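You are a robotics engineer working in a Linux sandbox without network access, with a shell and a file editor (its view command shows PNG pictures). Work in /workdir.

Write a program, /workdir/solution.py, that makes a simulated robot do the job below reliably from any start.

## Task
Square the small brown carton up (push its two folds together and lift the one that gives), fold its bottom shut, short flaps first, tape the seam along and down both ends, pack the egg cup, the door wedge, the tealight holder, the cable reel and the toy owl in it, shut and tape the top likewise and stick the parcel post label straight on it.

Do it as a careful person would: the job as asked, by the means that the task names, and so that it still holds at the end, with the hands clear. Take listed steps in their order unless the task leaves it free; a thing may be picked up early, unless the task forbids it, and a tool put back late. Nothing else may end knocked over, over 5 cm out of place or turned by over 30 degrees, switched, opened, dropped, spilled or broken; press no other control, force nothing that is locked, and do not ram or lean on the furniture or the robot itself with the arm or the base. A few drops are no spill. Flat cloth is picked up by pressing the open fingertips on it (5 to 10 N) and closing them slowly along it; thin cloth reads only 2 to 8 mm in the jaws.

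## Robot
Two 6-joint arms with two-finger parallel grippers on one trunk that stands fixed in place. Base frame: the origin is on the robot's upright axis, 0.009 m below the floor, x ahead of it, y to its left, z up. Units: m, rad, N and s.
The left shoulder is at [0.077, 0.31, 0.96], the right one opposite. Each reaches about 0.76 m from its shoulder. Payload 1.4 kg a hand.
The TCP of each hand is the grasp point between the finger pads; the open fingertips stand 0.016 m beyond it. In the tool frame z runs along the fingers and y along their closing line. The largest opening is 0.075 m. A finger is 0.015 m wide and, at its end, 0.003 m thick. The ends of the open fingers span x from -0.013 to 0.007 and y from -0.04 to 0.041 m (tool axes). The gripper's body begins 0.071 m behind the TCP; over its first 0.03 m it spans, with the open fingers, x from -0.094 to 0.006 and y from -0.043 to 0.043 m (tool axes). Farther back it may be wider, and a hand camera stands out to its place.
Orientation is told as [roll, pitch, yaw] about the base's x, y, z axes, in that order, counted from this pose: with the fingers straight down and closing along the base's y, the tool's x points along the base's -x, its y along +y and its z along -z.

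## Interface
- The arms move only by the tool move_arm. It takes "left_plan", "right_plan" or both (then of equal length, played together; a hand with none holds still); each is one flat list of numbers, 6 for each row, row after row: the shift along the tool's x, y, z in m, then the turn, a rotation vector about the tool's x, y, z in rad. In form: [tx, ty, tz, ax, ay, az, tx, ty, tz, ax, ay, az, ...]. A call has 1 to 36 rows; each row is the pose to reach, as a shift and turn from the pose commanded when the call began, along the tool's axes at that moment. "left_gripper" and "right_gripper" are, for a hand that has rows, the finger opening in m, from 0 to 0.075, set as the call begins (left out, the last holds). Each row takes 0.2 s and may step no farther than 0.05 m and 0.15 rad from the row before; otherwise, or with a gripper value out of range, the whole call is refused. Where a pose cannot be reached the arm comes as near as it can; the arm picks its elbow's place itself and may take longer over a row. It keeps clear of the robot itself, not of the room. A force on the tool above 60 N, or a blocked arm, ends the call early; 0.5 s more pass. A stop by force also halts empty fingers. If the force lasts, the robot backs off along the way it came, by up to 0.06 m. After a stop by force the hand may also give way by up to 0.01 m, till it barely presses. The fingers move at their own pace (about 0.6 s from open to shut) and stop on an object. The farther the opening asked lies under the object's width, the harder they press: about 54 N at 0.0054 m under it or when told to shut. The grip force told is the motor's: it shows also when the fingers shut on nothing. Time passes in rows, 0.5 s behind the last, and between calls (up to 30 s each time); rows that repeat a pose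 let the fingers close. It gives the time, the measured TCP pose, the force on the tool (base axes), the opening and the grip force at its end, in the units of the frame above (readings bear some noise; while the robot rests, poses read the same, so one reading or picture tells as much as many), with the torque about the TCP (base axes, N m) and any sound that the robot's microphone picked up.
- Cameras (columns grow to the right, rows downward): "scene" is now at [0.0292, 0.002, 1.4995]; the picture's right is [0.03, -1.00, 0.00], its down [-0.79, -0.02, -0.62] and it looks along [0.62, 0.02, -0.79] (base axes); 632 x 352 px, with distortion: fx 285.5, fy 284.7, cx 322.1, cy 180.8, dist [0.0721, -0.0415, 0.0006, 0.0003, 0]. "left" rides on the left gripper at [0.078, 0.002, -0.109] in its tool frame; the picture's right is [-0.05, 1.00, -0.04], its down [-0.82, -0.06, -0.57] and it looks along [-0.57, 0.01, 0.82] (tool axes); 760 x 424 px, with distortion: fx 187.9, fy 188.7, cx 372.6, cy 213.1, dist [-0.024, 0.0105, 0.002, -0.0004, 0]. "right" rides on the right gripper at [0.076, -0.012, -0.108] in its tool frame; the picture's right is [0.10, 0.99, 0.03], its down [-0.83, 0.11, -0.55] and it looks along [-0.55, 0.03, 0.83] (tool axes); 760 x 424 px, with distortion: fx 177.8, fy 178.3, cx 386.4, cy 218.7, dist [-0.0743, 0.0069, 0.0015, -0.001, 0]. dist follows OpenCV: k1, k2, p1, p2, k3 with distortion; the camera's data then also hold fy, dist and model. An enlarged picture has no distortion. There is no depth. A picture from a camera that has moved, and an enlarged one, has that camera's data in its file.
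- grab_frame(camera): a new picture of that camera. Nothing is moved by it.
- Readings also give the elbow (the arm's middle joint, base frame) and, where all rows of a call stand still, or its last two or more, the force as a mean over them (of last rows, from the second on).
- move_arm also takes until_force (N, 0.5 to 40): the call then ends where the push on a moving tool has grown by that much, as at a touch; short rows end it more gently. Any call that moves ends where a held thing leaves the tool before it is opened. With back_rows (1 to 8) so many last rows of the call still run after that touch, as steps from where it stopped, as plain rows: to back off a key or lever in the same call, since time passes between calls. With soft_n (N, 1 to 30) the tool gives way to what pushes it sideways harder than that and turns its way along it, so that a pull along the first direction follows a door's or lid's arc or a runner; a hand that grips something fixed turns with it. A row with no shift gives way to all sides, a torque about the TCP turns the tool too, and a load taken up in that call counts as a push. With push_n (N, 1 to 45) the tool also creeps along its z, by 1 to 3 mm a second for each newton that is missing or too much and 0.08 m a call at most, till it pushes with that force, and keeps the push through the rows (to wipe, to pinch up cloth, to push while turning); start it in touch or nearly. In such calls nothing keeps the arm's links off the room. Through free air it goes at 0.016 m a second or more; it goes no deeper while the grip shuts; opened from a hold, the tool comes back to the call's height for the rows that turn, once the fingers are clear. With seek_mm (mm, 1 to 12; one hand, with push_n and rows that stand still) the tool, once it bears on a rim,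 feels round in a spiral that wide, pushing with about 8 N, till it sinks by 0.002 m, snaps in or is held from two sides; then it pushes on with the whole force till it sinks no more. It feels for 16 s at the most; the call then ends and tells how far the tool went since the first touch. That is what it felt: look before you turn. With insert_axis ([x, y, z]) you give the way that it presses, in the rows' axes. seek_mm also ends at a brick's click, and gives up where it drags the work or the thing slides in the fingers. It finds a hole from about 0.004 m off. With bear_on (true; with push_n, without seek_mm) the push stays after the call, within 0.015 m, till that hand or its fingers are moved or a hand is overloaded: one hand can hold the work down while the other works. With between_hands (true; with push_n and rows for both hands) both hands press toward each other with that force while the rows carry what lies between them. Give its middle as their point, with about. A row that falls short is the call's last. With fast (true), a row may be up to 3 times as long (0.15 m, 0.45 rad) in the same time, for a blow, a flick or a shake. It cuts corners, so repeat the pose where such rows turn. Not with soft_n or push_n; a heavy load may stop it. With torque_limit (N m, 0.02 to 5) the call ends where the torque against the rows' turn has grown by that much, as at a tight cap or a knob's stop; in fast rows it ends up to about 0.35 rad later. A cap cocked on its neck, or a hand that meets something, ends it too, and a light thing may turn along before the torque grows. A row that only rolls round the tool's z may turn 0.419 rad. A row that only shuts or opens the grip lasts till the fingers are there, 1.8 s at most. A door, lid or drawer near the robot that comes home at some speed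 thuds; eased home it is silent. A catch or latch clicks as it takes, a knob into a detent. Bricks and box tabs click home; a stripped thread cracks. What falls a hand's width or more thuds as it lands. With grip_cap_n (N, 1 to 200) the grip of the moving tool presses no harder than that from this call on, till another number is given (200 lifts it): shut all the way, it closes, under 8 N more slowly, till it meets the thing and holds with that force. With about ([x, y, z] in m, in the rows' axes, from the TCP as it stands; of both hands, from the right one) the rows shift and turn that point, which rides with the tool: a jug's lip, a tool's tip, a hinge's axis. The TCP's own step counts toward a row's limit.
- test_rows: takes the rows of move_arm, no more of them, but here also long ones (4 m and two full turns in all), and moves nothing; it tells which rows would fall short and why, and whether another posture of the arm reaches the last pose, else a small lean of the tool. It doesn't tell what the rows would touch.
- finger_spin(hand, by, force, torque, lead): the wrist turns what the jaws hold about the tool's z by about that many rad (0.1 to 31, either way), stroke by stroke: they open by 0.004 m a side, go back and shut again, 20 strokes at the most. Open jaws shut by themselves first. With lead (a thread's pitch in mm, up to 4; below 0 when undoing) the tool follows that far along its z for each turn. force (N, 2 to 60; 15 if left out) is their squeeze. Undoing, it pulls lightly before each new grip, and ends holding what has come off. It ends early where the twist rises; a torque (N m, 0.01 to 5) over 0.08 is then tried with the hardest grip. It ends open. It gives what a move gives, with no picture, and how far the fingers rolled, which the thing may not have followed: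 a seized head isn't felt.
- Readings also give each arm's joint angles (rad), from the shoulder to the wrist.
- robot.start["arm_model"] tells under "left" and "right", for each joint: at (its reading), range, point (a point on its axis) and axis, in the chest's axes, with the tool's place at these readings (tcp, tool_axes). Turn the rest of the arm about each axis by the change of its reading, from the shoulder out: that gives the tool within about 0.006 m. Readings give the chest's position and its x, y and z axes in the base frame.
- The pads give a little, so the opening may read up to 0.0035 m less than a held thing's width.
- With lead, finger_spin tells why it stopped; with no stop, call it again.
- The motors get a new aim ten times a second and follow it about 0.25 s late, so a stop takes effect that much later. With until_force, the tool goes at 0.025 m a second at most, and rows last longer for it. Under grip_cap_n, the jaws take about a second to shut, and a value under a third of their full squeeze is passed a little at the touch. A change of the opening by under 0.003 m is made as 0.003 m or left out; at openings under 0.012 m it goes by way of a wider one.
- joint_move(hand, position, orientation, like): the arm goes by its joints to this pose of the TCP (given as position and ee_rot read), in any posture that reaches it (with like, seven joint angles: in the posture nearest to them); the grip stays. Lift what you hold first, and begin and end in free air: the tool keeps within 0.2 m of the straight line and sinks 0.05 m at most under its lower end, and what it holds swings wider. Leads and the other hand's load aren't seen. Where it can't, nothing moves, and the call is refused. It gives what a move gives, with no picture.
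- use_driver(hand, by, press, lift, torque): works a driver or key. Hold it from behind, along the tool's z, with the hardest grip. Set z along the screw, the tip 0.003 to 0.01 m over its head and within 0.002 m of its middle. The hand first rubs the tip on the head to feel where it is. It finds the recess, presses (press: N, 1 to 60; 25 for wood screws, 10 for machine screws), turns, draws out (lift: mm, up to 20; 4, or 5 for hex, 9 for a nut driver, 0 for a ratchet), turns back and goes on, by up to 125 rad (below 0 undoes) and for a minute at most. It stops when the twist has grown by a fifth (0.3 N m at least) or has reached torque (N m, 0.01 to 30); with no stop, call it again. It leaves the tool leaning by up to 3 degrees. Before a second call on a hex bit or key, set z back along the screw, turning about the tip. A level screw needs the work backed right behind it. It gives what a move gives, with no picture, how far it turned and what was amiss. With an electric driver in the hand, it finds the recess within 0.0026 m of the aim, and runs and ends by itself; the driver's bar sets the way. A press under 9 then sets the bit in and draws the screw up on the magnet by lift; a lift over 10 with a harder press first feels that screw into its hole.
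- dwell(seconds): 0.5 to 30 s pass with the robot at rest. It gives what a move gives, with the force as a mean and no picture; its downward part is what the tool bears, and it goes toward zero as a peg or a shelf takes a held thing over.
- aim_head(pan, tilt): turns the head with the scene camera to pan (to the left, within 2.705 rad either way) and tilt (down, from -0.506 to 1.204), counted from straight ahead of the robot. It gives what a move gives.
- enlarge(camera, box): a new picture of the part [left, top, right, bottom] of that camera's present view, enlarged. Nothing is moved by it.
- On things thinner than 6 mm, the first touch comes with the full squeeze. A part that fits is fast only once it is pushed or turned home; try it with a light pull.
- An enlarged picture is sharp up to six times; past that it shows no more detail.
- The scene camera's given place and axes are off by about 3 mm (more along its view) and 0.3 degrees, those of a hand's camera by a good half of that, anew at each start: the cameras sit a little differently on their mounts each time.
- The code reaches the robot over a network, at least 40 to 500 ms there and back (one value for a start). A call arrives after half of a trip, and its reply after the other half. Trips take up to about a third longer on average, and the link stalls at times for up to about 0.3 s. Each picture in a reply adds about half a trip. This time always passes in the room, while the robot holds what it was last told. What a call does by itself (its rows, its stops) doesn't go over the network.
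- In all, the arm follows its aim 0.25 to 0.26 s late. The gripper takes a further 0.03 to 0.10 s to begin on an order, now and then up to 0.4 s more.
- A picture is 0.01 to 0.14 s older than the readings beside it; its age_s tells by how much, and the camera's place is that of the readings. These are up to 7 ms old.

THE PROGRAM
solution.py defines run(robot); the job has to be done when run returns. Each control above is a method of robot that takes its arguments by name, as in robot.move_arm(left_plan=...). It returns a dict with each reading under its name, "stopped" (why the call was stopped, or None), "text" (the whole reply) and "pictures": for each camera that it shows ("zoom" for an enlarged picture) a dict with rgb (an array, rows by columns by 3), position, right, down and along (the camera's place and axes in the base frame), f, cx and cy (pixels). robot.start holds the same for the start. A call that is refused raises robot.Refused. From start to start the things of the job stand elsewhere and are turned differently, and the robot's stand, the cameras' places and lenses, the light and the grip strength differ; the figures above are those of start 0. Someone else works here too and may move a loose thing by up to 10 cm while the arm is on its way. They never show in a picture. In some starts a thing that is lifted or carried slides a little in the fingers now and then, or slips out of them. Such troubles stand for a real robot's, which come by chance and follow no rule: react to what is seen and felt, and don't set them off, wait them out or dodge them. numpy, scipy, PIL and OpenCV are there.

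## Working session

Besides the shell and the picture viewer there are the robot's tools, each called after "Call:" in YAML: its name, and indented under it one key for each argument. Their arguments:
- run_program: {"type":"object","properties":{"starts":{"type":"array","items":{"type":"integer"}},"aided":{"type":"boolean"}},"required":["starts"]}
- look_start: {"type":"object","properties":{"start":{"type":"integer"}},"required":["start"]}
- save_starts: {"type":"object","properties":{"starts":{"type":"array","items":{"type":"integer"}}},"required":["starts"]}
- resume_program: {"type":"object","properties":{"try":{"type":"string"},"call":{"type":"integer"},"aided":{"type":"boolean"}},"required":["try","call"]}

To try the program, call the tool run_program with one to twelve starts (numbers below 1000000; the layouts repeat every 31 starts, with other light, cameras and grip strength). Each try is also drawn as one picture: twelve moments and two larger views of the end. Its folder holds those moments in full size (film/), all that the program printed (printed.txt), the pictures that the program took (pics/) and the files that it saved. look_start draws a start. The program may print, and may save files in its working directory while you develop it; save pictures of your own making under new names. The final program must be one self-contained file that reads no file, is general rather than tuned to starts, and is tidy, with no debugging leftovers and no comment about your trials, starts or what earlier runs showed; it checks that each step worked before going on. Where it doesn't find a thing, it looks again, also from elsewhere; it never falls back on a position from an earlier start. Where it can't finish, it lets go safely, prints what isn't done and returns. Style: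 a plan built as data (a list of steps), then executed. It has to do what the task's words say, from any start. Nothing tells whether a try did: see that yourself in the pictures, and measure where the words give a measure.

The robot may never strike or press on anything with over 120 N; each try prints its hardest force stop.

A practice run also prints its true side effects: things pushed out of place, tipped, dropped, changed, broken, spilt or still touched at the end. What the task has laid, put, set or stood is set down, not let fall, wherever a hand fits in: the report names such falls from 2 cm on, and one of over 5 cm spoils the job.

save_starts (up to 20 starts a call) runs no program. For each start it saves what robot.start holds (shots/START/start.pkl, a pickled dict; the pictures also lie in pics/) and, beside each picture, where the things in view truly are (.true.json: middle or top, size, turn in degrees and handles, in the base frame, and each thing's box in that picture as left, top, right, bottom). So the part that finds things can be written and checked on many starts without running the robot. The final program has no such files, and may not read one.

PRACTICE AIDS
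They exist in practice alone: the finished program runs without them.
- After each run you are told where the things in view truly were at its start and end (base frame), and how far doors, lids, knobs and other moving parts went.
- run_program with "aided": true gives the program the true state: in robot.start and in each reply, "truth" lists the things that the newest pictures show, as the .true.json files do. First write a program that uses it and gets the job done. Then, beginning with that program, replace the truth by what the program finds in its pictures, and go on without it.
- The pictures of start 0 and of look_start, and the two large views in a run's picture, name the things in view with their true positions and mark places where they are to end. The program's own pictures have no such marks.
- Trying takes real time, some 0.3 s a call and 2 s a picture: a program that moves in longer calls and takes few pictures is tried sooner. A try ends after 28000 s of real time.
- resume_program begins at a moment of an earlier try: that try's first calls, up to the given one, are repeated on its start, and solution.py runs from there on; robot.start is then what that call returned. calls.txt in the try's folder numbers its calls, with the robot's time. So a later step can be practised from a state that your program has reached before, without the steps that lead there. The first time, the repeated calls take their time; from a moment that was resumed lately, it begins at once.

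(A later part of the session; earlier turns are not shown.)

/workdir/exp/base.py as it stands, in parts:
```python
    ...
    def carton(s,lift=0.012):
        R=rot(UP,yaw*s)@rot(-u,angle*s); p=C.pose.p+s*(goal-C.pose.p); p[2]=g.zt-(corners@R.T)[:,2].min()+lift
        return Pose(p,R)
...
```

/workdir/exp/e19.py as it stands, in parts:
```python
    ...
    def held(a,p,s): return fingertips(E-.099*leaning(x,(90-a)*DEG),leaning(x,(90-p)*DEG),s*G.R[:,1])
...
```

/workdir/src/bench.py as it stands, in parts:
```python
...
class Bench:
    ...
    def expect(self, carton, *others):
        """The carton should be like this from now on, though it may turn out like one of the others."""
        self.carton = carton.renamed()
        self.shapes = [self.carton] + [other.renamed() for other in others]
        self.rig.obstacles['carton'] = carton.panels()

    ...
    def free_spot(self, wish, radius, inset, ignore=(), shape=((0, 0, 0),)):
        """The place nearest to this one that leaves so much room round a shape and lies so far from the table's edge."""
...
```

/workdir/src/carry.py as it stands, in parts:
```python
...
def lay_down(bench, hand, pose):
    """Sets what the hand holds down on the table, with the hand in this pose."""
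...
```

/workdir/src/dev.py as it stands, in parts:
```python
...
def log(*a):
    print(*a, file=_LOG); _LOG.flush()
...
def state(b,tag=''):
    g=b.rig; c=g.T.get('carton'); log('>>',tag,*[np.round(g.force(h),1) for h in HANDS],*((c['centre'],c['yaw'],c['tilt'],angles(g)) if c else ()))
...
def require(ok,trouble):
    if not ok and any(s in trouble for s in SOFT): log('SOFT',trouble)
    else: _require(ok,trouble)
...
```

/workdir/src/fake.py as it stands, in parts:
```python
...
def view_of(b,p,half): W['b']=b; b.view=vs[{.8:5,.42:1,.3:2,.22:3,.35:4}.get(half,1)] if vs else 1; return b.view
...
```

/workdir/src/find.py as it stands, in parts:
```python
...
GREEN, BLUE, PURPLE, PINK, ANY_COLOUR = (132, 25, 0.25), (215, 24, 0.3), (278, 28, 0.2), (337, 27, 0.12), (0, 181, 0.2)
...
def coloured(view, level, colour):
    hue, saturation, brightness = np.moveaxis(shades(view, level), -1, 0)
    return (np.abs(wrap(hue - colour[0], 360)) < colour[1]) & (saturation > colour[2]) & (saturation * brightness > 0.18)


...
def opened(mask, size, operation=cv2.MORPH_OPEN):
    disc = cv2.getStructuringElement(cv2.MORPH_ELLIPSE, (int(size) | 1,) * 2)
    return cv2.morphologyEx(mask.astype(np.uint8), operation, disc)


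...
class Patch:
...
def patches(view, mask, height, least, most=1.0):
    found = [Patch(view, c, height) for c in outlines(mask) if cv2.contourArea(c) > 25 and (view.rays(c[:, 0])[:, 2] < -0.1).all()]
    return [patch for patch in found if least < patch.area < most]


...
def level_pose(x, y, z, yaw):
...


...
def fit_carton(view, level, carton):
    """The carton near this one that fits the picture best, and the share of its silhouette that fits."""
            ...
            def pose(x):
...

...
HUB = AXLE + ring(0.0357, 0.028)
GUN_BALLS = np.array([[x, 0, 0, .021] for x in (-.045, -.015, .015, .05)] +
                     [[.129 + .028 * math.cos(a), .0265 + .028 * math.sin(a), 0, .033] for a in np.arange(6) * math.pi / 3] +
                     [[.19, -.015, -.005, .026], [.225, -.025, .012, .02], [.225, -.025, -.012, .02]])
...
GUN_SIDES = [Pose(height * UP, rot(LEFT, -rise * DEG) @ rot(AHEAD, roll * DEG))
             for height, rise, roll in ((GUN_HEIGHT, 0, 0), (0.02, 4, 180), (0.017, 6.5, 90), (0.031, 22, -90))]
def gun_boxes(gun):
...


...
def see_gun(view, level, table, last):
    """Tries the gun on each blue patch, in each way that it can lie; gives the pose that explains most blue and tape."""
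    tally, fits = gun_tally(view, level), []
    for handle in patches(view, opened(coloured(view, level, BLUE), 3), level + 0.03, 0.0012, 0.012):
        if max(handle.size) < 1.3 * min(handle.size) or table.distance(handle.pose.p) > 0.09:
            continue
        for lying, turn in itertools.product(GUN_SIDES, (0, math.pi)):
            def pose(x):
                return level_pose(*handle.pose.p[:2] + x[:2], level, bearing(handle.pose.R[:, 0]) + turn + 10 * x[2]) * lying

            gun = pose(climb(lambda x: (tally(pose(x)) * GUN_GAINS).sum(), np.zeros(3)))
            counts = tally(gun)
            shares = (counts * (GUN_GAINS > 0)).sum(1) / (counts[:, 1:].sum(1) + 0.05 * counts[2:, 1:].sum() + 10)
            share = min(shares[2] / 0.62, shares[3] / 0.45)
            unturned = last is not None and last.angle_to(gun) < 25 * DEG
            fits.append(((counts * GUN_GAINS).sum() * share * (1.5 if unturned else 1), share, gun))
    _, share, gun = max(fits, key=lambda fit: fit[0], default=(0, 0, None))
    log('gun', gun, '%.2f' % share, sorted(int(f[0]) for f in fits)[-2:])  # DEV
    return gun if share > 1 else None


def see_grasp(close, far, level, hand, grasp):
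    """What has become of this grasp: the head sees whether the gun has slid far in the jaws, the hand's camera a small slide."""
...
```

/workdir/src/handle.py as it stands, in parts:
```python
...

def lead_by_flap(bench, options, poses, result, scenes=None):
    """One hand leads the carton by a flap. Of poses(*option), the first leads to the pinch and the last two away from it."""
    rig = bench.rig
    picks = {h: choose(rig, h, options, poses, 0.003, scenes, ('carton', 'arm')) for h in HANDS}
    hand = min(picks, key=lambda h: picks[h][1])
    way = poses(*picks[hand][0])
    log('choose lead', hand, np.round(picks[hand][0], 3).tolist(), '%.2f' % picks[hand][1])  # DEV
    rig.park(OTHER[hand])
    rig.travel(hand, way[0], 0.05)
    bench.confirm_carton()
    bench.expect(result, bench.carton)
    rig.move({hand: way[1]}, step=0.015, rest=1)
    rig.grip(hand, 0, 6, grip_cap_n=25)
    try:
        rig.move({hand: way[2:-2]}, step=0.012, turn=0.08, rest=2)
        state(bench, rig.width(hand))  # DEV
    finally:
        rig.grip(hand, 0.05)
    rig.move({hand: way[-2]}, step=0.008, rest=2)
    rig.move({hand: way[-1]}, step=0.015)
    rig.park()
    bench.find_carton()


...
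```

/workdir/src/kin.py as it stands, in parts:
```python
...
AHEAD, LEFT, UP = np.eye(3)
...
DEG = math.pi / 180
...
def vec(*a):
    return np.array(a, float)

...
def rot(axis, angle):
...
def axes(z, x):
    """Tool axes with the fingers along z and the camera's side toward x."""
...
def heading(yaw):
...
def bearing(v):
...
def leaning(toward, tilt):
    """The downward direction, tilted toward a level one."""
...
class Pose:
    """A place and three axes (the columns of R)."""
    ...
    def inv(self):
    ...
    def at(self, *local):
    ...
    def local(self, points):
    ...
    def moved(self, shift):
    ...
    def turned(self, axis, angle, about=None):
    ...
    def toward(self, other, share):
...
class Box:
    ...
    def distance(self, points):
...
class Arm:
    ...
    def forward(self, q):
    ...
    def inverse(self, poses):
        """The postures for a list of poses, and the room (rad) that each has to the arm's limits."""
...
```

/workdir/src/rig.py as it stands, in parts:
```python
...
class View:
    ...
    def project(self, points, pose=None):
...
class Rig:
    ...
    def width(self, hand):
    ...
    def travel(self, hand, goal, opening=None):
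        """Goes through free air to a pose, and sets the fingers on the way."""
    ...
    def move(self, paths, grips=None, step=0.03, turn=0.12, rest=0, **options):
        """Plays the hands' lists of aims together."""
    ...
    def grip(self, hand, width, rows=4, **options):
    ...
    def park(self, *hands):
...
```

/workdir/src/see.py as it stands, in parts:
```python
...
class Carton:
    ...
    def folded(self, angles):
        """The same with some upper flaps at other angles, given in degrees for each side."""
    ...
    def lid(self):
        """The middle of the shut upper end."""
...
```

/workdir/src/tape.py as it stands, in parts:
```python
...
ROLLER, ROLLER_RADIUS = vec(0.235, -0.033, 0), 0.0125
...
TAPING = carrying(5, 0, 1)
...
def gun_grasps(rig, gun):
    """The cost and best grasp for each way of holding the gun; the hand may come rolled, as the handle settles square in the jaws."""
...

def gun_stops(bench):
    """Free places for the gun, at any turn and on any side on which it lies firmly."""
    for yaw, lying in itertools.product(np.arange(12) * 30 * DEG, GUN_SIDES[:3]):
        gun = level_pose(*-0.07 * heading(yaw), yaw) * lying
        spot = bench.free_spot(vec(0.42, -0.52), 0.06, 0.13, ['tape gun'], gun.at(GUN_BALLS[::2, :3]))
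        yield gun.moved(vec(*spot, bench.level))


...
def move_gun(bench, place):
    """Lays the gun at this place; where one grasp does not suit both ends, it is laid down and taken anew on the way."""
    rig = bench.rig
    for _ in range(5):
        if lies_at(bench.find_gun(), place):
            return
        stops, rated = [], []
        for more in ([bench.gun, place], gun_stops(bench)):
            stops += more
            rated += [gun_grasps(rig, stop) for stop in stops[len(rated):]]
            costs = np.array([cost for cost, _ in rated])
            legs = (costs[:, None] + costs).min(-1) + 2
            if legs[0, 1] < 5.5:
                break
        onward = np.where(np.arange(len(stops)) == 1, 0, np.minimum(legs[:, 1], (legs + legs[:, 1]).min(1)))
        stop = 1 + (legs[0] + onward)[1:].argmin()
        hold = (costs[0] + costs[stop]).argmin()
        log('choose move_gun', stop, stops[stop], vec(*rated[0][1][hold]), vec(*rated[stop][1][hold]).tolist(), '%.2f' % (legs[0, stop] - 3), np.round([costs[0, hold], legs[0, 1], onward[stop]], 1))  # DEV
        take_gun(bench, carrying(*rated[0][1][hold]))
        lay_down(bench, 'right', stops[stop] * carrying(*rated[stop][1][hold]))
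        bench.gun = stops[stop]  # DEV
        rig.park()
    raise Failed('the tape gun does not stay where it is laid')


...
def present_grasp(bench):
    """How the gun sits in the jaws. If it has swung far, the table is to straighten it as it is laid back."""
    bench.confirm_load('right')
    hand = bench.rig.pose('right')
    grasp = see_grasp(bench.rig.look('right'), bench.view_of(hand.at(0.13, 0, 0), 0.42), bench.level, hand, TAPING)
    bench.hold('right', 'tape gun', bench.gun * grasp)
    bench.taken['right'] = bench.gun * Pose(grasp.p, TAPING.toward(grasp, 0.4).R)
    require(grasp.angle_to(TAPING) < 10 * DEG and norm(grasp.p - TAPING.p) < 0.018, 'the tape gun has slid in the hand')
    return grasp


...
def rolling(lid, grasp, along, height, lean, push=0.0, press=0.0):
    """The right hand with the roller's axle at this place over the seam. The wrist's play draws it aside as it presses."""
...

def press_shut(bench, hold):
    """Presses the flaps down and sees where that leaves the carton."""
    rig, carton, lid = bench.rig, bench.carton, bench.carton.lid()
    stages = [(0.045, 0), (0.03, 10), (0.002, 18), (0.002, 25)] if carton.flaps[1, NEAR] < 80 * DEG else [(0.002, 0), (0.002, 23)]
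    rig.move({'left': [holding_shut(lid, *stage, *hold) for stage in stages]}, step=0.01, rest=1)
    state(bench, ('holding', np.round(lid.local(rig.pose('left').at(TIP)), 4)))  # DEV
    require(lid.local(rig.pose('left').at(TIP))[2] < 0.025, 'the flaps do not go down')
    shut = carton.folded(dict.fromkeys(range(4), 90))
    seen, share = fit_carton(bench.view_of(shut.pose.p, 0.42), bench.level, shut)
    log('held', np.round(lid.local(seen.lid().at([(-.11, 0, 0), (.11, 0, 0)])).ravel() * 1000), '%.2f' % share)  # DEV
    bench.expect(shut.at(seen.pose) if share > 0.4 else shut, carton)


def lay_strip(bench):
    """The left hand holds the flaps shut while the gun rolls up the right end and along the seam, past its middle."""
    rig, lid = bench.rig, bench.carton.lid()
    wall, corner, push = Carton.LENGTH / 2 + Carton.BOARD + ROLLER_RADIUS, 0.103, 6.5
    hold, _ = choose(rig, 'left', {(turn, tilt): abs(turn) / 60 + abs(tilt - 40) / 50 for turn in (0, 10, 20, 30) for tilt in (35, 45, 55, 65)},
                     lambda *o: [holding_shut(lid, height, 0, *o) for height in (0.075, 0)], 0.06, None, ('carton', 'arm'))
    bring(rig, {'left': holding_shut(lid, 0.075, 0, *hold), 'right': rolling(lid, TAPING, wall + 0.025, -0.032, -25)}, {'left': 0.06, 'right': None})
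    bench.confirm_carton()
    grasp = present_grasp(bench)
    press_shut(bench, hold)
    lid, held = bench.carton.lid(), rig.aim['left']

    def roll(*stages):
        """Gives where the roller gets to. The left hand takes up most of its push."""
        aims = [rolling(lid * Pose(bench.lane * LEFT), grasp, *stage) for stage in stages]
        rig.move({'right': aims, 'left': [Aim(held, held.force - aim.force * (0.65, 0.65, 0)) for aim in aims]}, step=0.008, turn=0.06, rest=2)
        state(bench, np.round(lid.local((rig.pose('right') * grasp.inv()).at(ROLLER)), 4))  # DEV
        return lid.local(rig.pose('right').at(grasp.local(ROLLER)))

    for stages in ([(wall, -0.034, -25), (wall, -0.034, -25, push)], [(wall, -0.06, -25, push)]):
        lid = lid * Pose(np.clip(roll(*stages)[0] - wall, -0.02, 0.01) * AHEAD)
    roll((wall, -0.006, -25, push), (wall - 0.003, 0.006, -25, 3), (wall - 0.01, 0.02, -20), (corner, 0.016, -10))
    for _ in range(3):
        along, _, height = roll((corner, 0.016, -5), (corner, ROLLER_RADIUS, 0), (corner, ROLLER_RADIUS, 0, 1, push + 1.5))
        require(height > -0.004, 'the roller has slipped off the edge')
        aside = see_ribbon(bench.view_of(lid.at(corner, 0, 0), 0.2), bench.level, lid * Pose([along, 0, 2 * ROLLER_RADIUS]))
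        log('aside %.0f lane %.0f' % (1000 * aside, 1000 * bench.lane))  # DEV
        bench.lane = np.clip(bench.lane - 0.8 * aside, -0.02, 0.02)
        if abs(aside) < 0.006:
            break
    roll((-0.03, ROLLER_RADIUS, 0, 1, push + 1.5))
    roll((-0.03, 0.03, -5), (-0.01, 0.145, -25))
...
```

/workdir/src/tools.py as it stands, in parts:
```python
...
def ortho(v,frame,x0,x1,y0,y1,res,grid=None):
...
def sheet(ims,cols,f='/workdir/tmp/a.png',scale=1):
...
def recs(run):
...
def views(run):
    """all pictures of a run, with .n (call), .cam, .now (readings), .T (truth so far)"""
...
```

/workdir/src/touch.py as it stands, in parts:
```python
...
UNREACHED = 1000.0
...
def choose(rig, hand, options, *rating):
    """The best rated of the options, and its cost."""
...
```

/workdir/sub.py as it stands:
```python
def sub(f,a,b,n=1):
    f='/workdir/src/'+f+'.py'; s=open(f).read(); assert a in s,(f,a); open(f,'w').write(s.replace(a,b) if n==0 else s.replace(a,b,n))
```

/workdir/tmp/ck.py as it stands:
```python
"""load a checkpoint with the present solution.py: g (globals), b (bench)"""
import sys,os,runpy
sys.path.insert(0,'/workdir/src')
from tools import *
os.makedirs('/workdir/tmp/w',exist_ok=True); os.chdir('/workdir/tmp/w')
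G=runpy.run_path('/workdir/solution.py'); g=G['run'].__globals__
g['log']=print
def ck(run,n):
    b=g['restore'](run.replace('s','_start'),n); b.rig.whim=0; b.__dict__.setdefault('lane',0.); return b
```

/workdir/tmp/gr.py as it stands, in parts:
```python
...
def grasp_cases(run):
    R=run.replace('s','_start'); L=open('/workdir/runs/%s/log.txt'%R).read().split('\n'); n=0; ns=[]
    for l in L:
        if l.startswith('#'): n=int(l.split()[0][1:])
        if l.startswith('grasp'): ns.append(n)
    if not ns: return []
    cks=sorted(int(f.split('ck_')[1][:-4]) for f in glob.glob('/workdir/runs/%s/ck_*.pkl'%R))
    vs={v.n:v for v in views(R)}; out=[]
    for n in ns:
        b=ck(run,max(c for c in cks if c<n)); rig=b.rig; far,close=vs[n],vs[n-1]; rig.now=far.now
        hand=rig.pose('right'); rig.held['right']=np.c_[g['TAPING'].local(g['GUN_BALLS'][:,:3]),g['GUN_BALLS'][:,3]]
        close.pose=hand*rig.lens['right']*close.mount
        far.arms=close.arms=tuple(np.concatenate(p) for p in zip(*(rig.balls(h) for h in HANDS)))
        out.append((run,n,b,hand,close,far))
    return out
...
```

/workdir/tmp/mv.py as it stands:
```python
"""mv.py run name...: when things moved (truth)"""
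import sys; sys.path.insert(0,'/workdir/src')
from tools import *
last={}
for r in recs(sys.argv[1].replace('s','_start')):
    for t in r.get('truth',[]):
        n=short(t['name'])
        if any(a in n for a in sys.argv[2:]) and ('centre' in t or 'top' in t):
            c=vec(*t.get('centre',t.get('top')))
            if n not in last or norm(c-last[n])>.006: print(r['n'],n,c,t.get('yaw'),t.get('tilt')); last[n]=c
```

```bash
cd /workdir && python3 tmp/mv.py 065s5 gun leaflet | tail -8; python3 - <<'E'
import sys; sys.path.insert(0,'/workdir/src')
from tools import *
print([(v.n,v.cam[0]) for v in views('065_start5') if 338<v.n<390])
E
python3 tmp/v.py 2 640 065s5:347:s 065s5:348:s 065s5:350:r 065s5:378:r && echo ok
```

```text
283 blue tape gun [ 0.452 -0.246  1.184] 86.0 92
285 blue tape gun [ 0.506 -0.59   0.829] -98.0 1
286 blue tape gun [ 0.51  -0.591  0.781] -98.0 2
287 blue tape gun [ 0.505 -0.588  0.775] -98.0 0
339 blue tape gun [ 0.505 -0.587  0.832] -97.0 1
343 blue tape gun [ 0.68  -0.54   0.795] 155.0 90
382 blue tape gun [ 0.685 -0.536  0.795] 154.0 90
384 blue tape gun [ 0.714 -0.514  0.795] 141.0 90
[(342, 's'), (345, 's'), (346, 's'), (347, 's'), (348, 's'), (350, 'l'), (353, 'r'), (355, 's'), (356, 's'), (357, 's'), (358, 's'), (359, 's'), (361, 'l'), (364, 'r'), (366, 's'), (367, 's'), (368, 's'), (369, 's'), (370, 's'), (372, 'l'), (375, 'r'), (377, 's'), (380, 'r'), (381, 's'), (387, 's')]
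ok
ok
```

```bash
cd /workdir && python3 tmp/v.py 2 640 065s5:347:s 065s5:353:r 065s5:377:s 065s5:380:r && echo ok
```

```text
ok
ok
```

View /workdir/tmp/a.png

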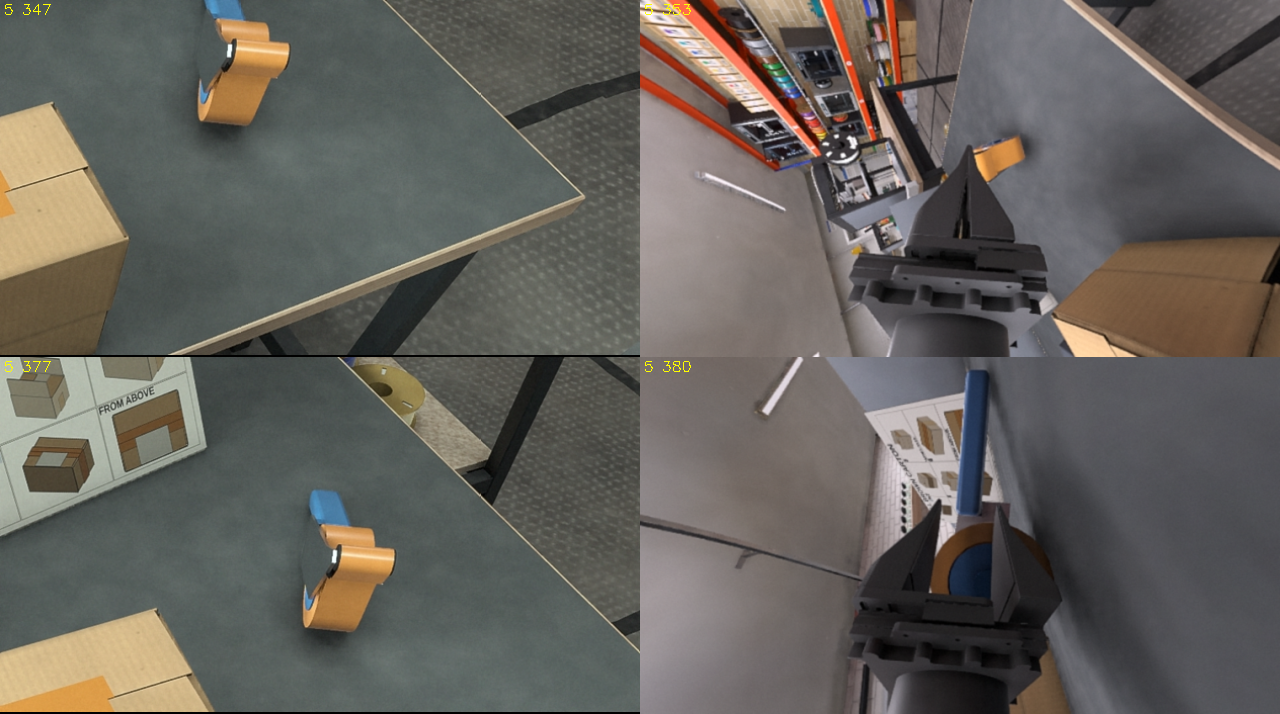

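```bash
cd /workdir && cat > tmp/dr.py <<'E'
import sys; sys.path.insert(0,'/workdir/src')
from tools import *
import re
tot=0
for d in sorted(sum((glob.glob('runs/%s_start*'%p) for p in sys.argv[1:]),[])):
    if not os.path.exists(d+'/log.txt'): continue
    L=open(d+'/log.txt').read(); takes=L.count('take right tape gun'); tot+=takes
    if 'held thing left' not in L and 'slipped out' not in L: continue
    rs=recs(d[5:]); n=0; step=''; took=''; k=0
    for l in L.split('\n'):
        if l.startswith('#'): n=int(l.split()[0][1:])
        if l.startswith('====='): step=l[6:40]
        if l.startswith('take '): took=' '.join(l.split()[2:4]); k+=1
        if l.startswith('     !!') and 'held thing left' in l or 'XXXXX' in l and 'slipped out' in l:
            t=next((t for r in rs[n+2:] for t in r.get('truth',[]) if took in t['name']),None); r=[r for r in rs[:n] if 'right_position' in r][-1]
            print(d[5:],n,step,'|',took,k,np.round(r['right_position'],2),t and (np.round(t['centre'],2),t['yaw'],t['tilt']),'END' if 'parcel is' in open(d+'/printed.txt').read() else '')
print(tot,'gun takes')
E
python3 tmp/dr.py '05[4-9]' '06?'
```

```text
055_start5 95 lay the tape gun aside attempt 0 c | tape gun 1 [ 0.52 -0.51  0.84] (array([ 0.53, -0.55,  0.77]), -22.0, 0) 
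060_start12 675 tape the top seam from the other e | tape gun 11 [ 0.1  -0.52  1.  ] None 
060_start12 679 tape the top seam from the other e | tape gun 11 [ 0.1  -0.52  1.  ] None 
062_start3 447 tape the bottom seam from the othe | tape gun 11 [ 0.38 -0.42  1.07] (array([ 0.35, -0.7 ,  0.79]), 75.0, 90) 
064_start0 317 tape the bottom seam from the othe | tape gun 5 [ 0.49 -0.45  1.08] (array([ 0.49, -0.55,  0.8 ]), 98.0, 90) 
064_start0 414 tape the bottom seam from the othe | tape gun 8 [ 0.49 -0.31  1.13] None 
064_start16 529 pack the door wedge attempt 1 call | door wedge 8 [ 0.1  -0.52  1.  ] (array([0.68, 0.15, 0.76]), -121.0, 0) 
064_start2 70 lay the tape gun aside attempt 0 c | tape gun 1 [ 0.39 -0.51  0.82] (array([ 0.4 , -0.55,  0.77]), -53.0, 0) 
064_start2 82 lay the tape gun aside attempt 1 c | tape gun 2 [ 0.36 -0.51  0.84] (array([ 0.38, -0.57,  0.77]), -46.0, 0) 
064_start2 290 tape the bottom seam from one end  | tape gun 6 [ 0.39 -0.45  1.07] (array([ 0.39, -0.59,  0.79]), 94.0, 90) 
064_start7 316 tape the bottom seam from one end  | tape gun 7 [ 0.43 -0.5   1.04] (array([ 0.58, -0.52,  0.77]), 125.0, 0) 
064_start8 213 tape the bottom seam from one end  | tape gun 2 [ 0.39 -0.59  0.99] None 
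065_start0 261 tape the bottom seam from one end  | tape gun 4 [ 0.5  -0.62  0.86] (array([ 0.5 , -0.66,  0.78]), -99.0, 0) 
065_start23 524 pack the toy owl attempt 0 call 51 | toy owl 12 [ 0.1  -0.53  0.99] (array([0.5 , 0.01, 0.76]), -5.0, 108) END
065_start5 341 tape the bottom seam from the othe | tape gun 4 [ 0.52 -0.46  1.06] (array([ 0.68, -0.54,  0.8 ]), 155.0, 90) 
065_start7 472 pack the tealight holder attempt 0 | tealight holder 10 [ 0.39 -0.11  0.88] (array([ 0.31, -0.13,  0.75]), 103.0, 0) END
065_start7 474 pack the tealight holder attempt 0 | tealight holder 10 [ 0.39 -0.09  0.82] (array([ 0.31, -0.13,  0.75]), 103.0, 0) END
065_start7 717 tape the top seam from one end att | tape gun 17 [ 0.39 -0.46  1.  ] (array([ 0.37, -0.54,  0.79]), 79.0, 90) END
065_start7 893 put the tape gun back attempt 0 ca | tape gun 21 [ 0.36 -0.65  0.84] (array([ 0.35, -0.69,  0.77]), -124.0, 0) END
065_start8 626 tape the top seam from one end att | tape gun 14 [ 0.46 -0.57  1.09] (array([ 0.56, -0.63,  0.78]), 108.0, 0) END
065_start8 764 tape the top seam from the other e | tape gun 18 [ 0.46 -0.5   1.04] (array([ 0.48, -0.83,  0.78]), -134.0, 176) END
065_start8 876 put the tape gun back attempt 0 ca | tape gun 22 [ 0.4  -0.62  0.84] (array([ 0.37, -0.66,  0.78]), -75.0, 0) END
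204 gun takes
```

```bash
cd /workdir && sed -n '224,231p' src/find.py; cat > tmp/t.py <<'E'
from ck import *
import glob
for run in ('064s8','064s0','065s5','065s2'):
    R=run.replace('s','_start'); cks=sorted(int(f.split('ck_')[1][:-4]) for f in glob.glob('/workdir/runs/%s/ck_*.pkl'%R))
    b=ck(run,cks[8]); rig=b.rig; arm=rig.arm['right']; T=g['TAPING']; GB=g['GUN_BALLS']
    a=(b.gun_rest*T).moved(.07*UP); z=g['rolling'](b.carton.lid(),T,.15,-.032,-25)
    q=arm.inverse([a,z])[0]; print(run,'table',b.table,'spot',b.spot,np.round(q,2).tolist())
    for s in np.linspace(0,1,6):
        h=arm.forward(q[0]+s*(q[1]-q[0])); gun=h*T.inv(); c=gun.at(.1,.01,0)
        print('  %.1f hand %s com %s inset %s low %.2f x %s'%(s,np.round(h.p,2),np.round(c,2),np.round(b.table.local(c),2),(gun.at(GB[:,:3])[:,2]-GB[:,3]).min()-b.level,np.round(gun.R[:,0],1)))
E
cd tmp; python3 t.py | sed -E 's/0\b//g'; grep -n "def reachable" -A14 ../src/kin.py;  grep -n "def inverse" -A6 ../src/kin.py
```

```text
AXLE = vec(0.127, 0.0265, 0)
HUB = AXLE + ring(0.0357, 0.028)
GUN_BALLS = np.array([[x, 0, 0, .021] for x in (-.045, -.015, .015, .05)] +
                     [[.129 + .028 * math.cos(a), .0265 + .028 * math.sin(a), 0, .033] for a in np.arange(6) * math.pi / 3] +
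                     [[.19, -.015, -.005, .026], [.225, -.025, .012, .02], [.225, -.025, -.012, .02]])
GUN_HEIGHT, GUN_WEIGHT = 0.029, 5.2

# Its parts: each one's layer along z, its colour (1 steel, 2 blue, 3 tape) and the points of its hull.
064s8 table [.1842 -.9152 .748 | 18. . 173.4] spot [ .375 -.19 ] [[-.74, .87, 1.12, 1.15, -.09, 1.61], [-.84, -.36, 2.51, -.47, .78, -.36]]
  . hand [ .35 -.65  .84] com [ .32 -.7   .85] inset [.11 .23 .1 ] low .07 x [-.6 -.8 -. ]
  .2 hand [ .37 -.64  .88] com [ .32 -.67  .87] inset [.11 .25 .12] low .05 x [-.8 -.5 -.3]
  .4 hand [ .38 -.62  .92] com [ .34 -.64  .89] inset [.12 .3  .14] low .03 x [-.8 -.2 -.6]
  .6 hand [ .39 -.58  .97] com [ .36 -.58  .92] inset [.13 .35 .17] low .04 x [-.5  .  -.9]
  .8 hand [ .39 -.53  1.01] com [ .37 -.52  .96] inset [.14 .41 .21] low .08 x [-.2  .2 -1. ]
  1. hand [ .36 -.46  1.05] com [ .36 -.45  1.  ] inset [.12 .49 .25] low .13 x [ .   .4 -.9]
064s table [.4429 -.9188 .746 | -18. . -174.6] spot [ .48 -.19] [[-.52, 1.08, .78, 1.25, -.08, 1.95], [-.61, -.04, 2.31, -.61, .6, -.38]]
  . hand [ .49 -.6   .84] com [ .5  -.66  .85] inset [.08 .25 .1 ] low .07 x [-.1 -1.  -. ]
  .2 hand [ .51 -.6   .87] com [ .49 -.65  .87] inset [.07 .26 .12] low .06 x [-.5 -.8 -.2]
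  .4 hand [ .52 -.59  .91] com [ .48 -.62  .89] inset [.07 .29 .14] low .04 x [-.7 -.5 -.5]
  .6 hand [ .52 -.55  .95] com [ .49 -.58  .91] inset [.08 .34 .16] low .03 x [-.5 -.2 -.8]
  .8 hand [ .51 -.51  1.  ] com [ .49 -.51  .95] inset [.09 .4  .2 ] low .06 x [-.2  .1 -1. ]
  1. hand [ .48 -.45  1.05] com [ .47 -.44  1.  ] inset [.08 .47 .25] low .13 x [ .   .4 -.9]
065s5 table [.4082 -.8372 .7475 | -18. . -174.6] spot [ .45  -.165] [[-.4, .95, 1.02, 1.14, -.08, 1.84], [-.57, -.48, 2.65, -.51, .41, -.4]]
  . hand [ .49 -.54  .84] com [ .5  -.6   .85] inset [.11 .23 .1 ] low .07 x [-.1 -1.  -. ]
  .2 hand [ .49 -.54  .89] com [ .46 -.59  .89] inset [.08 .24 .14] low .08 x [-.5 -.8 -.2]
  .4 hand [ .48 -.53  .94] com [ .44 -.56  .92] inset [.05 .27 .17] low .07 x [-.7 -.5 -.5]
  .6 hand [ .46 -.5   .98] com [ .42 -.52  .94] inset [.04 .32 .19] low .06 x [-.6 -.2 -.8]
  .8 hand [ .43 -.46  1.02] com [ .41 -.46  .97] inset [.04 .37 .22] low .08 x [-.2  .1 -1. ]
  1. hand [ .39 -.41  1.05] com [ .39 -.4   1.  ] inset [.02 .44 .25] low .13 x [ .1  .4 -.9]
065s2 table [.2084 -.7896 .7391 | 18. . 177.8] spot [ .37 -.19] [[-.57, .53, 1.79, .81, -.09, 1.72], [-.85, -.55, 2.69, -.47, .74, -.37]]
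  . hand [ .34 -.56  .83] com [ .33 -.62  .84] inset [.11 .18 .1 ] low .07 x [-.4 -.9  . ]
  .2 hand [ .35 -.56  .86] com [ .31 -.6   .86] inset [.09 .19 .12] low .05 x [-.7 -.7 -.2]
  .4 hand [ .36 -.54  .9 ] com [ .31 -.57  .88] inset [.09 .22 .14] low .03 x [-.7 -.3 -.6]
  .6 hand [ .36 -.52  .95] com [ .33 -.53  .9 ] inset [.11 .26 .16] low .03 x [-.5 -.  -.9]
  .8 hand [ .36 -.49  1.  ] com [ .34 -.49  .94] inset [.12 .3  .21] low .07 x [-.2  .2 -1. ]
  1. hand [ .34 -.45  1.04] com [ .34 -.44  .99] inset [.12 .36 .25] low .13 x [ .1  .4 -.9]
224:    def reachable(self, pose):
225-        """The pose itself or, if it is just out of reach, the same place with the tool turned as little as need be."""
226-        for angle in np.arange(0, 25, 1.5) * DEG:
227-            R = Rotation.from_rotvec(angle * self.WAYS).as_matrix() @ pose.R
228-            slack = self.solve(pose.p, R)[1]
229-            if slack.max() > 0:
230-                return Pose(pose.p, R[slack.argmax()])
231-        raise Failed('the %s arm cannot reach there' % HANDS[self.side > 0])
232-
233-    def torques(self, q, force, point):
234-        """What the joints must give for the tool to exert this force at a point given in its own axes."""
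235-        p, R, points, shafts = self.chain(q)
236-        at = p + np.einsum('...ij,...j->...i', R, point)
237-        return np.einsum('...ji,...i->...j', np.cross(shafts, at[..., None, :] - points), force)
238-
201:    def inverse(self, poses):
202-        """The postures for a list of poses, and the room (rad) that each has to the arm's limits."""
203-        return self.solve(np.array([pose.p for pose in poses]), np.array([pose.R for pose in poses]))
204-
205-    def solve(self, p, R):
206-        R = R @ R_DOWN
207-        wrist = p - R @ self.LINKS[5] - self.base
```

```bash
cd /workdir && sed -n '1,75p' src/touch.py
```

```text
from find import *  # LOCAL

# ---------------------------------------------------------------- choosing how to hold the hands

TIP = vec(0, 0, 0.011)
TIP_RADIUS = 0.006
UNREACHED = 1000.0


def all_turns(spacing=14 * DEG):
    """Tool axes, evenly spread, with the fingers anywhere from straight down to level."""
    turns = []
    for tilt in np.arange(0.5, 7) * spacing:
        for yaw in np.linspace(-math.pi, math.pi, round(2 * math.pi * math.sin(tilt) / spacing), endpoint=False):
            z = leaning(heading(yaw), tilt)
            turns += [axes(z, rot(z, roll) @ -heading(yaw)) for roll in np.arange(16) * math.pi / 8]
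    return np.array(turns)


TURNS = all_turns()


def shortfall(value, wanted):
    return np.maximum(1 - value / wanted, 0) ** 2


def strain(rig, hand, p, R, opening=0.0, boxes=(), ignore=()):
    """The postures for these poses, and how awkward each is: near the arm's limits, these boxes or anything else.

    The fingertips may touch the boxes. The rig's whim makes a repeated attempt choose differently."""
    q, slack = rig.arm[hand].solve(p, R)
    cost, kept = np.full(len(q), UNREACHED), slack > 0.02
    if kept.any():
        cost[kept] = 1.5 * shortfall(slack[kept], 0.3) + 2 * shortfall(rig.room(hand, q[kept], opening, ignore), 0.02)
    if kept.any() and boxes:
        middles, radii = rig.balls(hand, q[kept], opening)
        gaps = np.min([box.distance(middles) for box in boxes], 0) - radii
        cost[kept] += shortfall(gaps[:, np.r_[2:9, 11:18]].min(1), 0.008) + 2 * shortfall(gaps[:, 18:].min(1), 0.02)
    return q, cost + rig.whim * rig.random.random(len(q))


def rate(rig, hand, options, poses, opening=0.0, scenes=None, ignore=()):
    """The options' own costs, with how ill poses(*option) suit the arm added to them."""
    costs = []
    for k, column in enumerate(zip(*(poses(*option) for option in options))):
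        p, R = np.array([pose.p for pose in column]), np.array([pose.R for pose in column])
        costs.append(strain(rig, hand, p, R, opening, scenes[k] if scenes else (), ignore)[1])
    rig.costs = np.array(costs)  # DEV
    return np.max(costs, 0) + 0.3 * np.mean(costs, 0) + list(options.values())


def choose(rig, hand, options, *rating):
    """The best rated of the options, and its cost."""
    total = rate(rig, hand, options, *rating)
    log_choice(hand, list(options)[total.argmin()], total.min(), rig.costs[:, total.argmin()])  # DEV
    return list(options)[total.argmin()], total.min()


class Touch:
    """The shut fingers push on a point: with their tips, or with a flank just behind the tips if it is on an edge.

    With a twist, they should have turned so far about their push since the touch before."""
    FLANKS = unit([[-.72, .1, -.69], [-.72, -.1, -.69], [0, .2, -1], [0, -.2, -1]])

    def __init__(self, point, force, on_edge=False, twist=0.0):
        self.point, self.force, self.on_edge, self.twist = point, force, on_edge, twist

    def choices(self, rig, hand, boxes, ignore, keep=400):
        """The best poses for it, with their postures, balls and costs."""
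        p = self.point - TIP_RADIUS * unit(self.force) - TURNS @ TIP
        q, cost = strain(rig, hand, p, TURNS, 0.0, boxes, ignore)
        push = unit(self.force) @ TURNS
        cost += 5 * (push @ self.FLANKS.T).max(1) ** 2 + 0.3 * (1 + TURNS[:, 2, 2]) if self.on_edge else 0.3 * (1 - push[:, 2])
        best = np.argsort(cost)[:keep]
        if cost[best[0]] >= UNREACHED:
```

```bash
cd /workdir && cat > tmp/t.py <<'E'
from ck import *
b=ck('065s5',327); vs=[v for v in views('065_start5') if 327<v.n<340]; print([(v.n,v.cam) for v in vs])
ims=[ortho(v,b.gun*Pose([0,0,z]),-.08,.28,-.08,.1,.0005,.02) for v,z in ((vs[1],.024),(vs[-1],.024))]
sheet(ims,2)
E
cd tmp; python3 t.py; grep -n "def axes" -A6 ../src/kin.py; grep -n "def leaning" -A4 ../src/kin.py
```

```text
[(330, 'scene'), (331, 'scene'), (334, 'right')]
76:def axes(z, x):
77-    """Tool axes with the fingers along z and the camera's side toward x."""
78-    z = unit(z)
79-    y = unit(np.cross(z, x))
80-    return np.column_stack([np.cross(y, z), y, z])
81-
82-
91:def leaning(toward, tilt):
92-    """The downward direction, tilted toward a level one."""
93-    return math.sin(tilt) * np.asarray(toward) - math.cos(tilt) * UP
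94-
95-
```

View /workdir/tmp/a.png

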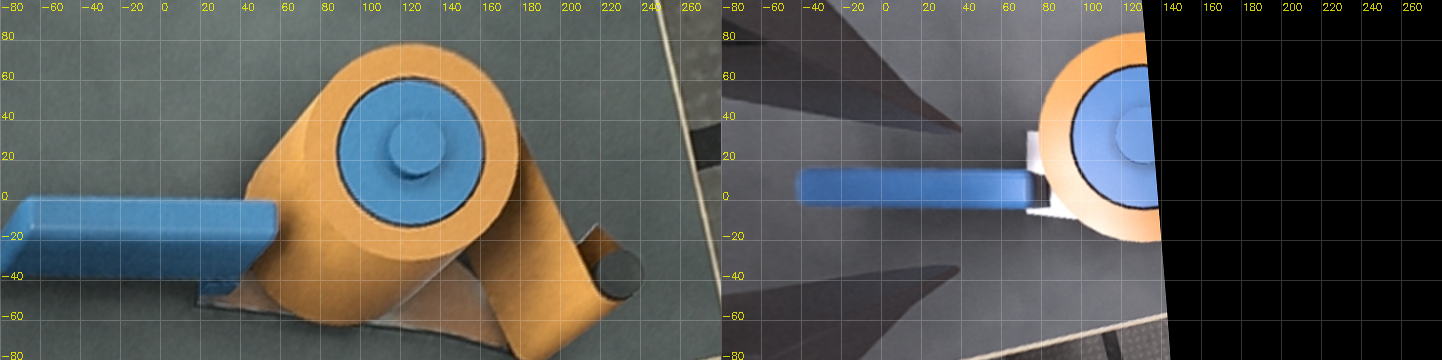

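```bash
cd /workdir && cat > tmp/e.py <<'E'
from sub import sub
sub('handle', '''def lead_by_flap(bench, options, poses, result, scenes=None):
    """One hand leads the carton by a flap. Of poses(*option), the first leads to the pinch and the last two away from it."""
''', '''def lead(rig, hand, way, opening, squeeze):
    """Of these poses, the first leads to a pinch and the last two away from it; the thing is led along the others."""
    rig.move({hand: way[1]}, step=0.015, rest=1)
    rig.grip(hand, 0, 6, grip_cap_n=squeeze)
    try:
        rig.move({hand: way[2:-2]}, step=0.012, turn=0.08, rest=2)
    finally:
        rig.grip(hand, opening)
    rig.move({hand: way[-2]}, step=0.008, rest=2)
    rig.move({hand: way[-1]}, step=0.015)
    rig.park()


def lead_by_flap(bench, options, poses, result, scenes=None):
    """One hand leads the carton by a flap, along the poses(*option) that suit it best."""
''')
sub('handle', '''    rig.move({hand: way[1]}, step=0.015, rest=1)
    rig.grip(hand, 0, 6, grip_cap_n=25)
    try:
        rig.move({hand: way[2:-2]}, step=0.012, turn=0.08, rest=2)
        state(bench, rig.width(hand))  # DEV
    finally:
        rig.grip(hand, 0.05)
    rig.move({hand: way[-2]}, step=0.008, rest=2)
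    rig.move({hand: way[-1]}, step=0.015)
    rig.park()
''', '''    lead(rig, hand, way, 0.05, 25)
''')
sub('tape', '''def gun_stops(bench):
    """Free places for the gun, at any turn and on any side on which it lies firmly."""
    for yaw, lying in itertools.product(np.arange(12) * 30 * DEG, GUN_SIDES[:3]):
        gun = level_pose(*-0.07 * heading(yaw), yaw) * lying
        spot = bench.free_spot(vec(0.42, -0.52), 0.06, 0.13, ['tape gun'], gun.at(GUN_BALLS[::2, :3]))
        yield gun.moved(vec(*spot, bench.level))
''', '''def gun_stop(bench, gun):
    """A free place in easy reach for the gun, lying like this."""
    middle = np.r_[gun.at(0.07, 0, 0)[:2], bench.level]
    spot = bench.free_spot(vec(0.42, -0.52), 0.06, 0.13, ['tape gun'], gun.at(GUN_BALLS[::2, :3]) - middle)
    return gun.moved(np.r_[spot - middle[:2], 0])


def drag_gun(bench):
    """Drags the gun by its roller to where its handle can be taken."""
    rig, gun = bench.rig, bench.gun
    back = -heading(bearing(gun.R[:, 0]))

    def poses(stop, tilt, roll, side):
        start = Pose(gun.at(ROLLER) + 0.008 * UP, rot(back, roll * DEG) @ axes(leaning(back, tilt * DEG), side * back))
        end = stop * gun.inv() * start
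        return [start.back(0.06), start, end, end, end.back(0.06)]

    options = {}
    for turn in range(-75, 76, 25):
        stop = gun_stop(bench, gun.turned(UP, turn * DEG))
        cost = gun_grasps(rig, stop)[0].min() + abs(turn) / 50
        options.update({(stop, tilt, roll, side): cost + abs(tilt) / 100 + abs(roll) / 25
                        for tilt in range(-15, 80, 15) for roll in range(-30, 31, 15) for side in (1, -1)})
    best, cost = choose(rig, 'right', options, poses, 0.075, [gun_boxes(gun)[:2] + rig.obstacles['table']] * 2 + [()] * 3, ('tape gun', 'table', 'arm'))
    require(cost < UNREACHED, 'the tape gun lies out of reach')
    way = poses(*best)
    rig.travel('right', way[0], 0.075)
    bench.gun, rig.obstacles['tape gun'] = best[0], gun_boxes(best[0])
    lead(rig, 'right', way, 0.075, 200)
''')
sub('tape', '''        for more in ([bench.gun, place], gun_stops(bench)):
''', '''        firm = (level_pose(0, 0, bench.level, yaw * DEG) * lying for yaw in range(0, 360, 30) for lying in GUN_SIDES[:3])
        for more in ([bench.gun, place], (gun_stop(bench, gun) for gun in firm)):
''')
sub('tape', '''        stops, rated = [], []
''', '''        if gun_grasps(rig, bench.gun)[0].min() > 8:
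            drag_gun(bench)
            continue
        stops, rated = [], []
''')
sub('tape', "    for _ in range(5):\n        if lies_at", "    for _ in range(6):\n        if lies_at")
sub('tape', '''    hand = bench.rig.pose('right')
    grasp = see_grasp(''', '''    hand, bench.rig.held['right'] = bench.rig.pose('right'), None
    grasp = see_grasp(''')
sub('tape', '''def press_shut(bench, hold):
    """Presses the flaps down and sees where that leaves the carton."""
''', '''def follow_lid(bench, lid):
    """Sees where the carton, held shut, has been pushed to; its lid should be about here."""
    carton = bench.carton.folded(dict.fromkeys(range(4), 90))
    carton = carton.at(lid * carton.lid().inv() * carton.pose)
    seen, share = fit_carton(bench.view_of(carton.pose.p, 0.42), bench.level, carton)
    log('held', np.round(lid.local(seen.lid().at([(-.11, 0, 0), (.11, 0, 0)])).ravel() * 1000), '%.2f' % share)  # DEV
    bench.expect(carton.at(seen.pose) if share > 0.4 else carton, bench.shapes[-1])
    return bench.carton.lid()


def press_shut(bench, hold):
''')
sub('tape', '''    shut = carton.folded(dict.fromkeys(range(4), 90))
    seen, share = fit_carton(bench.view_of(shut.pose.p, 0.42), bench.level, shut)
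    log('held', np.round(lid.local(seen.lid().at([(-.11, 0, 0), (.11, 0, 0)])).ravel() * 1000), '%.2f' % share)  # DEV
    bench.expect(shut.at(seen.pose) if share > 0.4 else shut, carton)
''', '''

def half_raised(bench):
    """The hand with the gun halfway between lying and taping, low over the table and well inside its edge."""
    hand = (bench.gun_rest * TAPING).toward(rolling(bench.carton.lid(), TAPING, 0.2, 0, -25), 0.4)
    roller = bench.table.local(hand.at(TAPING.local(ROLLER)))
    return hand.moved(bench.table.R @ vec(np.clip(0.13 - roller[0], 0, 0.13), 0, 0.065 - roller[2]))
''')
sub('tape', '''    lid, held = bench.carton.lid(), rig.aim['left']
''', '''    lid, held = follow_lid(bench, lid), rig.aim['left']
''')
sub('tape', '''(corner, 0.016, -10))
    for _ in range(3):
''', '''(corner, 0.02, -10))
    lid = follow_lid(bench, lid)
    for _ in range(3):
''')
sub('tape', '''    lay_strip(bench)
    lay_down(''', '''    rig.travel('right', half_raised(bench))
    lay_strip(bench)
    rig.travel('right', half_raised(bench))
    lay_down(''')
sub('find', '''    for handle in patches(view, opened(coloured(view, level, BLUE), 3), level + 0.03, 0.0012, 0.012):
        if max(handle.size) < 1.3 * min(handle.size) or table.distance(handle.pose.p) > 0.09:
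            continue
        for lying, turn in itertools.product(GUN_SIDES, (0, math.pi)):
''', '''    blues = patches(view, opened(coloured(view, level, BLUE), 3), level + 0.03, 0.0006, 0.012)
    for handle in sorted(blues, key=lambda patch: min(patch.size) / max(patch.size)):
        stubby = max(handle.size) < 1.3 * min(handle.size)
        if table.distance(handle.pose.p) > 0.09 or stubby and any(share > 1 for _, share, _ in fits):
            continue
        for lying, turn in itertools.product(GUN_SIDES, np.arange(0, 360, 45 if stubby else 180) * DEG):
''')
E
cp src/find.py tmp/find_old.py; PYTHONPATH=. python3 tmp/e.py && ./mk FAILS=12 && sed -n '42,59p' src/find.py && cat > tmp/t.py <<'E'
from ck import *
import time
b=ck('065s5',327); b.gun=None
for v in views('065_start5'):
    if 345<v.n<420 and (v.cam!='scene' or v.n in (346,347,348,377,381,393,394,395,396,405,406,407)):
        t=time.time(); print(v.n,v.cam[0],round(v.K[0,0]),[np.round(p.size,3).tolist() for p in g['patches'](v,g['opened'](g['coloured'](v,b.level,g['BLUE']),3),b.level+.03,.0003,.012) if b.rig.obstacles['table'][0].distance(p.pose.p)<.09],end=' ')
        g['see_gun'](v,b.level,b.rig.obstacles['table'][0],None); print('   %.1f s'%(time.time()-t),end=' ')
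E
cd tmp; python3 t.py
```

```text
class Patch:
    """A connected part of a mask: the pixels of its hull, and its place and area if it lies at this height."""

    def __init__(self, view, contour, height):
        self.pixels = cv2.convexHull(contour)[:, 0].astype(float)
        self.points = view.on_level(self.pixels, height)
        middle, self.size, angle = cv2.minAreaRect(self.points[:, :2].astype(np.float32))
        self.pose = Pose([*middle, height], rot(UP, (angle + 90 * (self.size[1] > self.size[0])) * DEG))
        self.area = cv2.contourArea(view.on_level(contour[:, 0], height)[:, :2].astype(np.float32))


def outlines(mask):
    return cv2.findContours(mask.astype(np.uint8), cv2.RETR_EXTERNAL, cv2.CHAIN_APPROX_SIMPLE)[0]


def patches(view, mask, height, least, most=1.0):
    found = [Patch(view, c, height) for c in outlines(mask) if cv2.contourArea(c) > 25 and (view.rays(c[:, 0])[:, 2] < -0.1).all()]
    return [patch for patch in found if least < patch.area < most]
346 s 905 [[0.043, 0.032]] gun [0.8163 -0.5780 0.7765 | -180.0 0.0 -160.8] 0.00 [0, 0]
   0.4 s 347 s 905 [[0.043, 0.032]] gun [0.8174 -0.5828 0.7765 | 180.0 0.0 -164.4] 0.00 [0, 0]
   0.3 s 348 s 398 [[0.056, 0.105], [0.042, 0.054]] gun [0.7583 -0.5806 0.7785 | -90.0 22.0 -25.4] 0.86 [245, 248]
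   1.3 s 350 l 169 [[0.055, 0.125]] gun [3.7690 -2.0009 0.7765 | 180.0 0.0 -29.7] 0.00 [0, 0]
   0.4 s 353 r 231 [] gun None 0.00 []
   0.2 s 361 l 169 [[0.035, 0.104]] gun [0.5860 0.3305 0.7765 | 180.0 0.0 -46.7] 0.00 [0, 0]
   0.3 s 364 r 231 [[0.023, 0.034]] gun None 0.00 []
   0.1 s 372 l 169 [[0.057, 0.133]] gun [0.8888 0.0673 0.7765 | 180.0 0.0 166.6] 0.00 [0, 0]
   0.4 s 375 r 231 [[0.179, 0.041], [0.062, 0.05], [0.127, 0.044]] gun [0.7559 -0.5845 0.7785 | -90.0 22.0 -22.6] 1.16 [133, 563]
   0.7 s 377 s 912 [[0.043, 0.062]] gun [0.7602 -0.5801 0.7785 | -90.0 22.0 -24.7] 1.06 [202, 1651]
   0.3 s 380 r 231 [] gun None 0.00 []
   0.1 s 381 s 912 [[0.042, 0.063]] gun [0.7596 -0.5798 0.7785 | -90.0 22.0 -24.6] 1.06 [212, 1647]
   0.3 s 393 s 911 [[0.044, 0.055]] gun [0.7882 -0.5669 0.7785 | -90.0 22.0 -36.3] 0.97 [1350, 1354]
   1.1 s 394 s 398 [[0.061, 0.098], [0.036, 0.053]] gun [0.7837 -0.5658 0.7785 | -90.0 22.0 -36.6] 0.66 [89, 155]
   0.5 s 396 l 169 [[0.043, 0.089]] gun [0.5936 0.3100 0.7765 | 180.0 0.0 -27.6] 0.00 [0, 0]
   0.4 s 399 r 231 [[0.037, 0.097], [0.034, 0.26]] gun [0.7875 -0.5596 0.7785 | -90.0 22.0 -33.0] 1.08 [1471, 1969]
   0.8 s 406 l 169 [[0.063, 0.091], [0.321, 0.115]] gun [0.8166 0.6686 0.7765 | 180.0 0.0 156.7] 0.00 [0, 0]
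   0.6 s 410 r 231 [[0.029, 0.1]] gun [0.7893 -0.5263 0.7785 | -90.0 22.0 -18.1] 0.63 [0, 86]
   0.4 s 418 l 169 [[0.054, 0.119]] gun [0.9556 -0.4073 0.7765 | 180.0 0.0 136.1] 0.00 [0, 0]
   0.4 s 
```

```bash
cd /workdir && cat > tmp/t.py <<'E'
from ck import *
b=ck('065s5',327); ims=[]; L=[]; g['log']=lambda *a:L.append(a)
for v in views('065_start5'):
    if v.n in (377,393):
        g['see_gun'](v,b.level,b.rig.obstacles['table'][0],None); gun=L[-1][1]
        print(g['gun_tally'](v,b.level)(gun)[1:].tolist()); level=b.level
        blue,brown,deep=(g['coloured'](v,level,g[c]) for c in ('BLUE','CARD','TAPE'))
        seen=(1+blue+(2+deep)*brown)[1::2,1::2]
        c=(v.project(gun.at(.1,0,0))/2).astype(int); s=np.s_[c[1]-45:c[1]+45,c[0]-35:c[0]+35]
        ims+=[v.rgb[1::2,1::2][s],np.array([(0,0,0),(90,90,90),(0,0,255),(200,180,120),(255,120,0)],np.uint8)[seen][s],np.array([(90,90,90),(200,200,200),(0,0,255),(255,120,0)],np.uint8)[g['painted_gun'](v,gun)][s]]
sheet(ims,6,scale=3)
E
cd tmp; python3 t.py
```

```text
[[0, 348, 6, 36, 7], [0, 40, 267, 2, 1], [0, 54, 0, 200, 1188]]
[[0, 50, 0, 9, 0], [0, 34, 203, 11, 1], [0, 19, 0, 212, 1070]]
```

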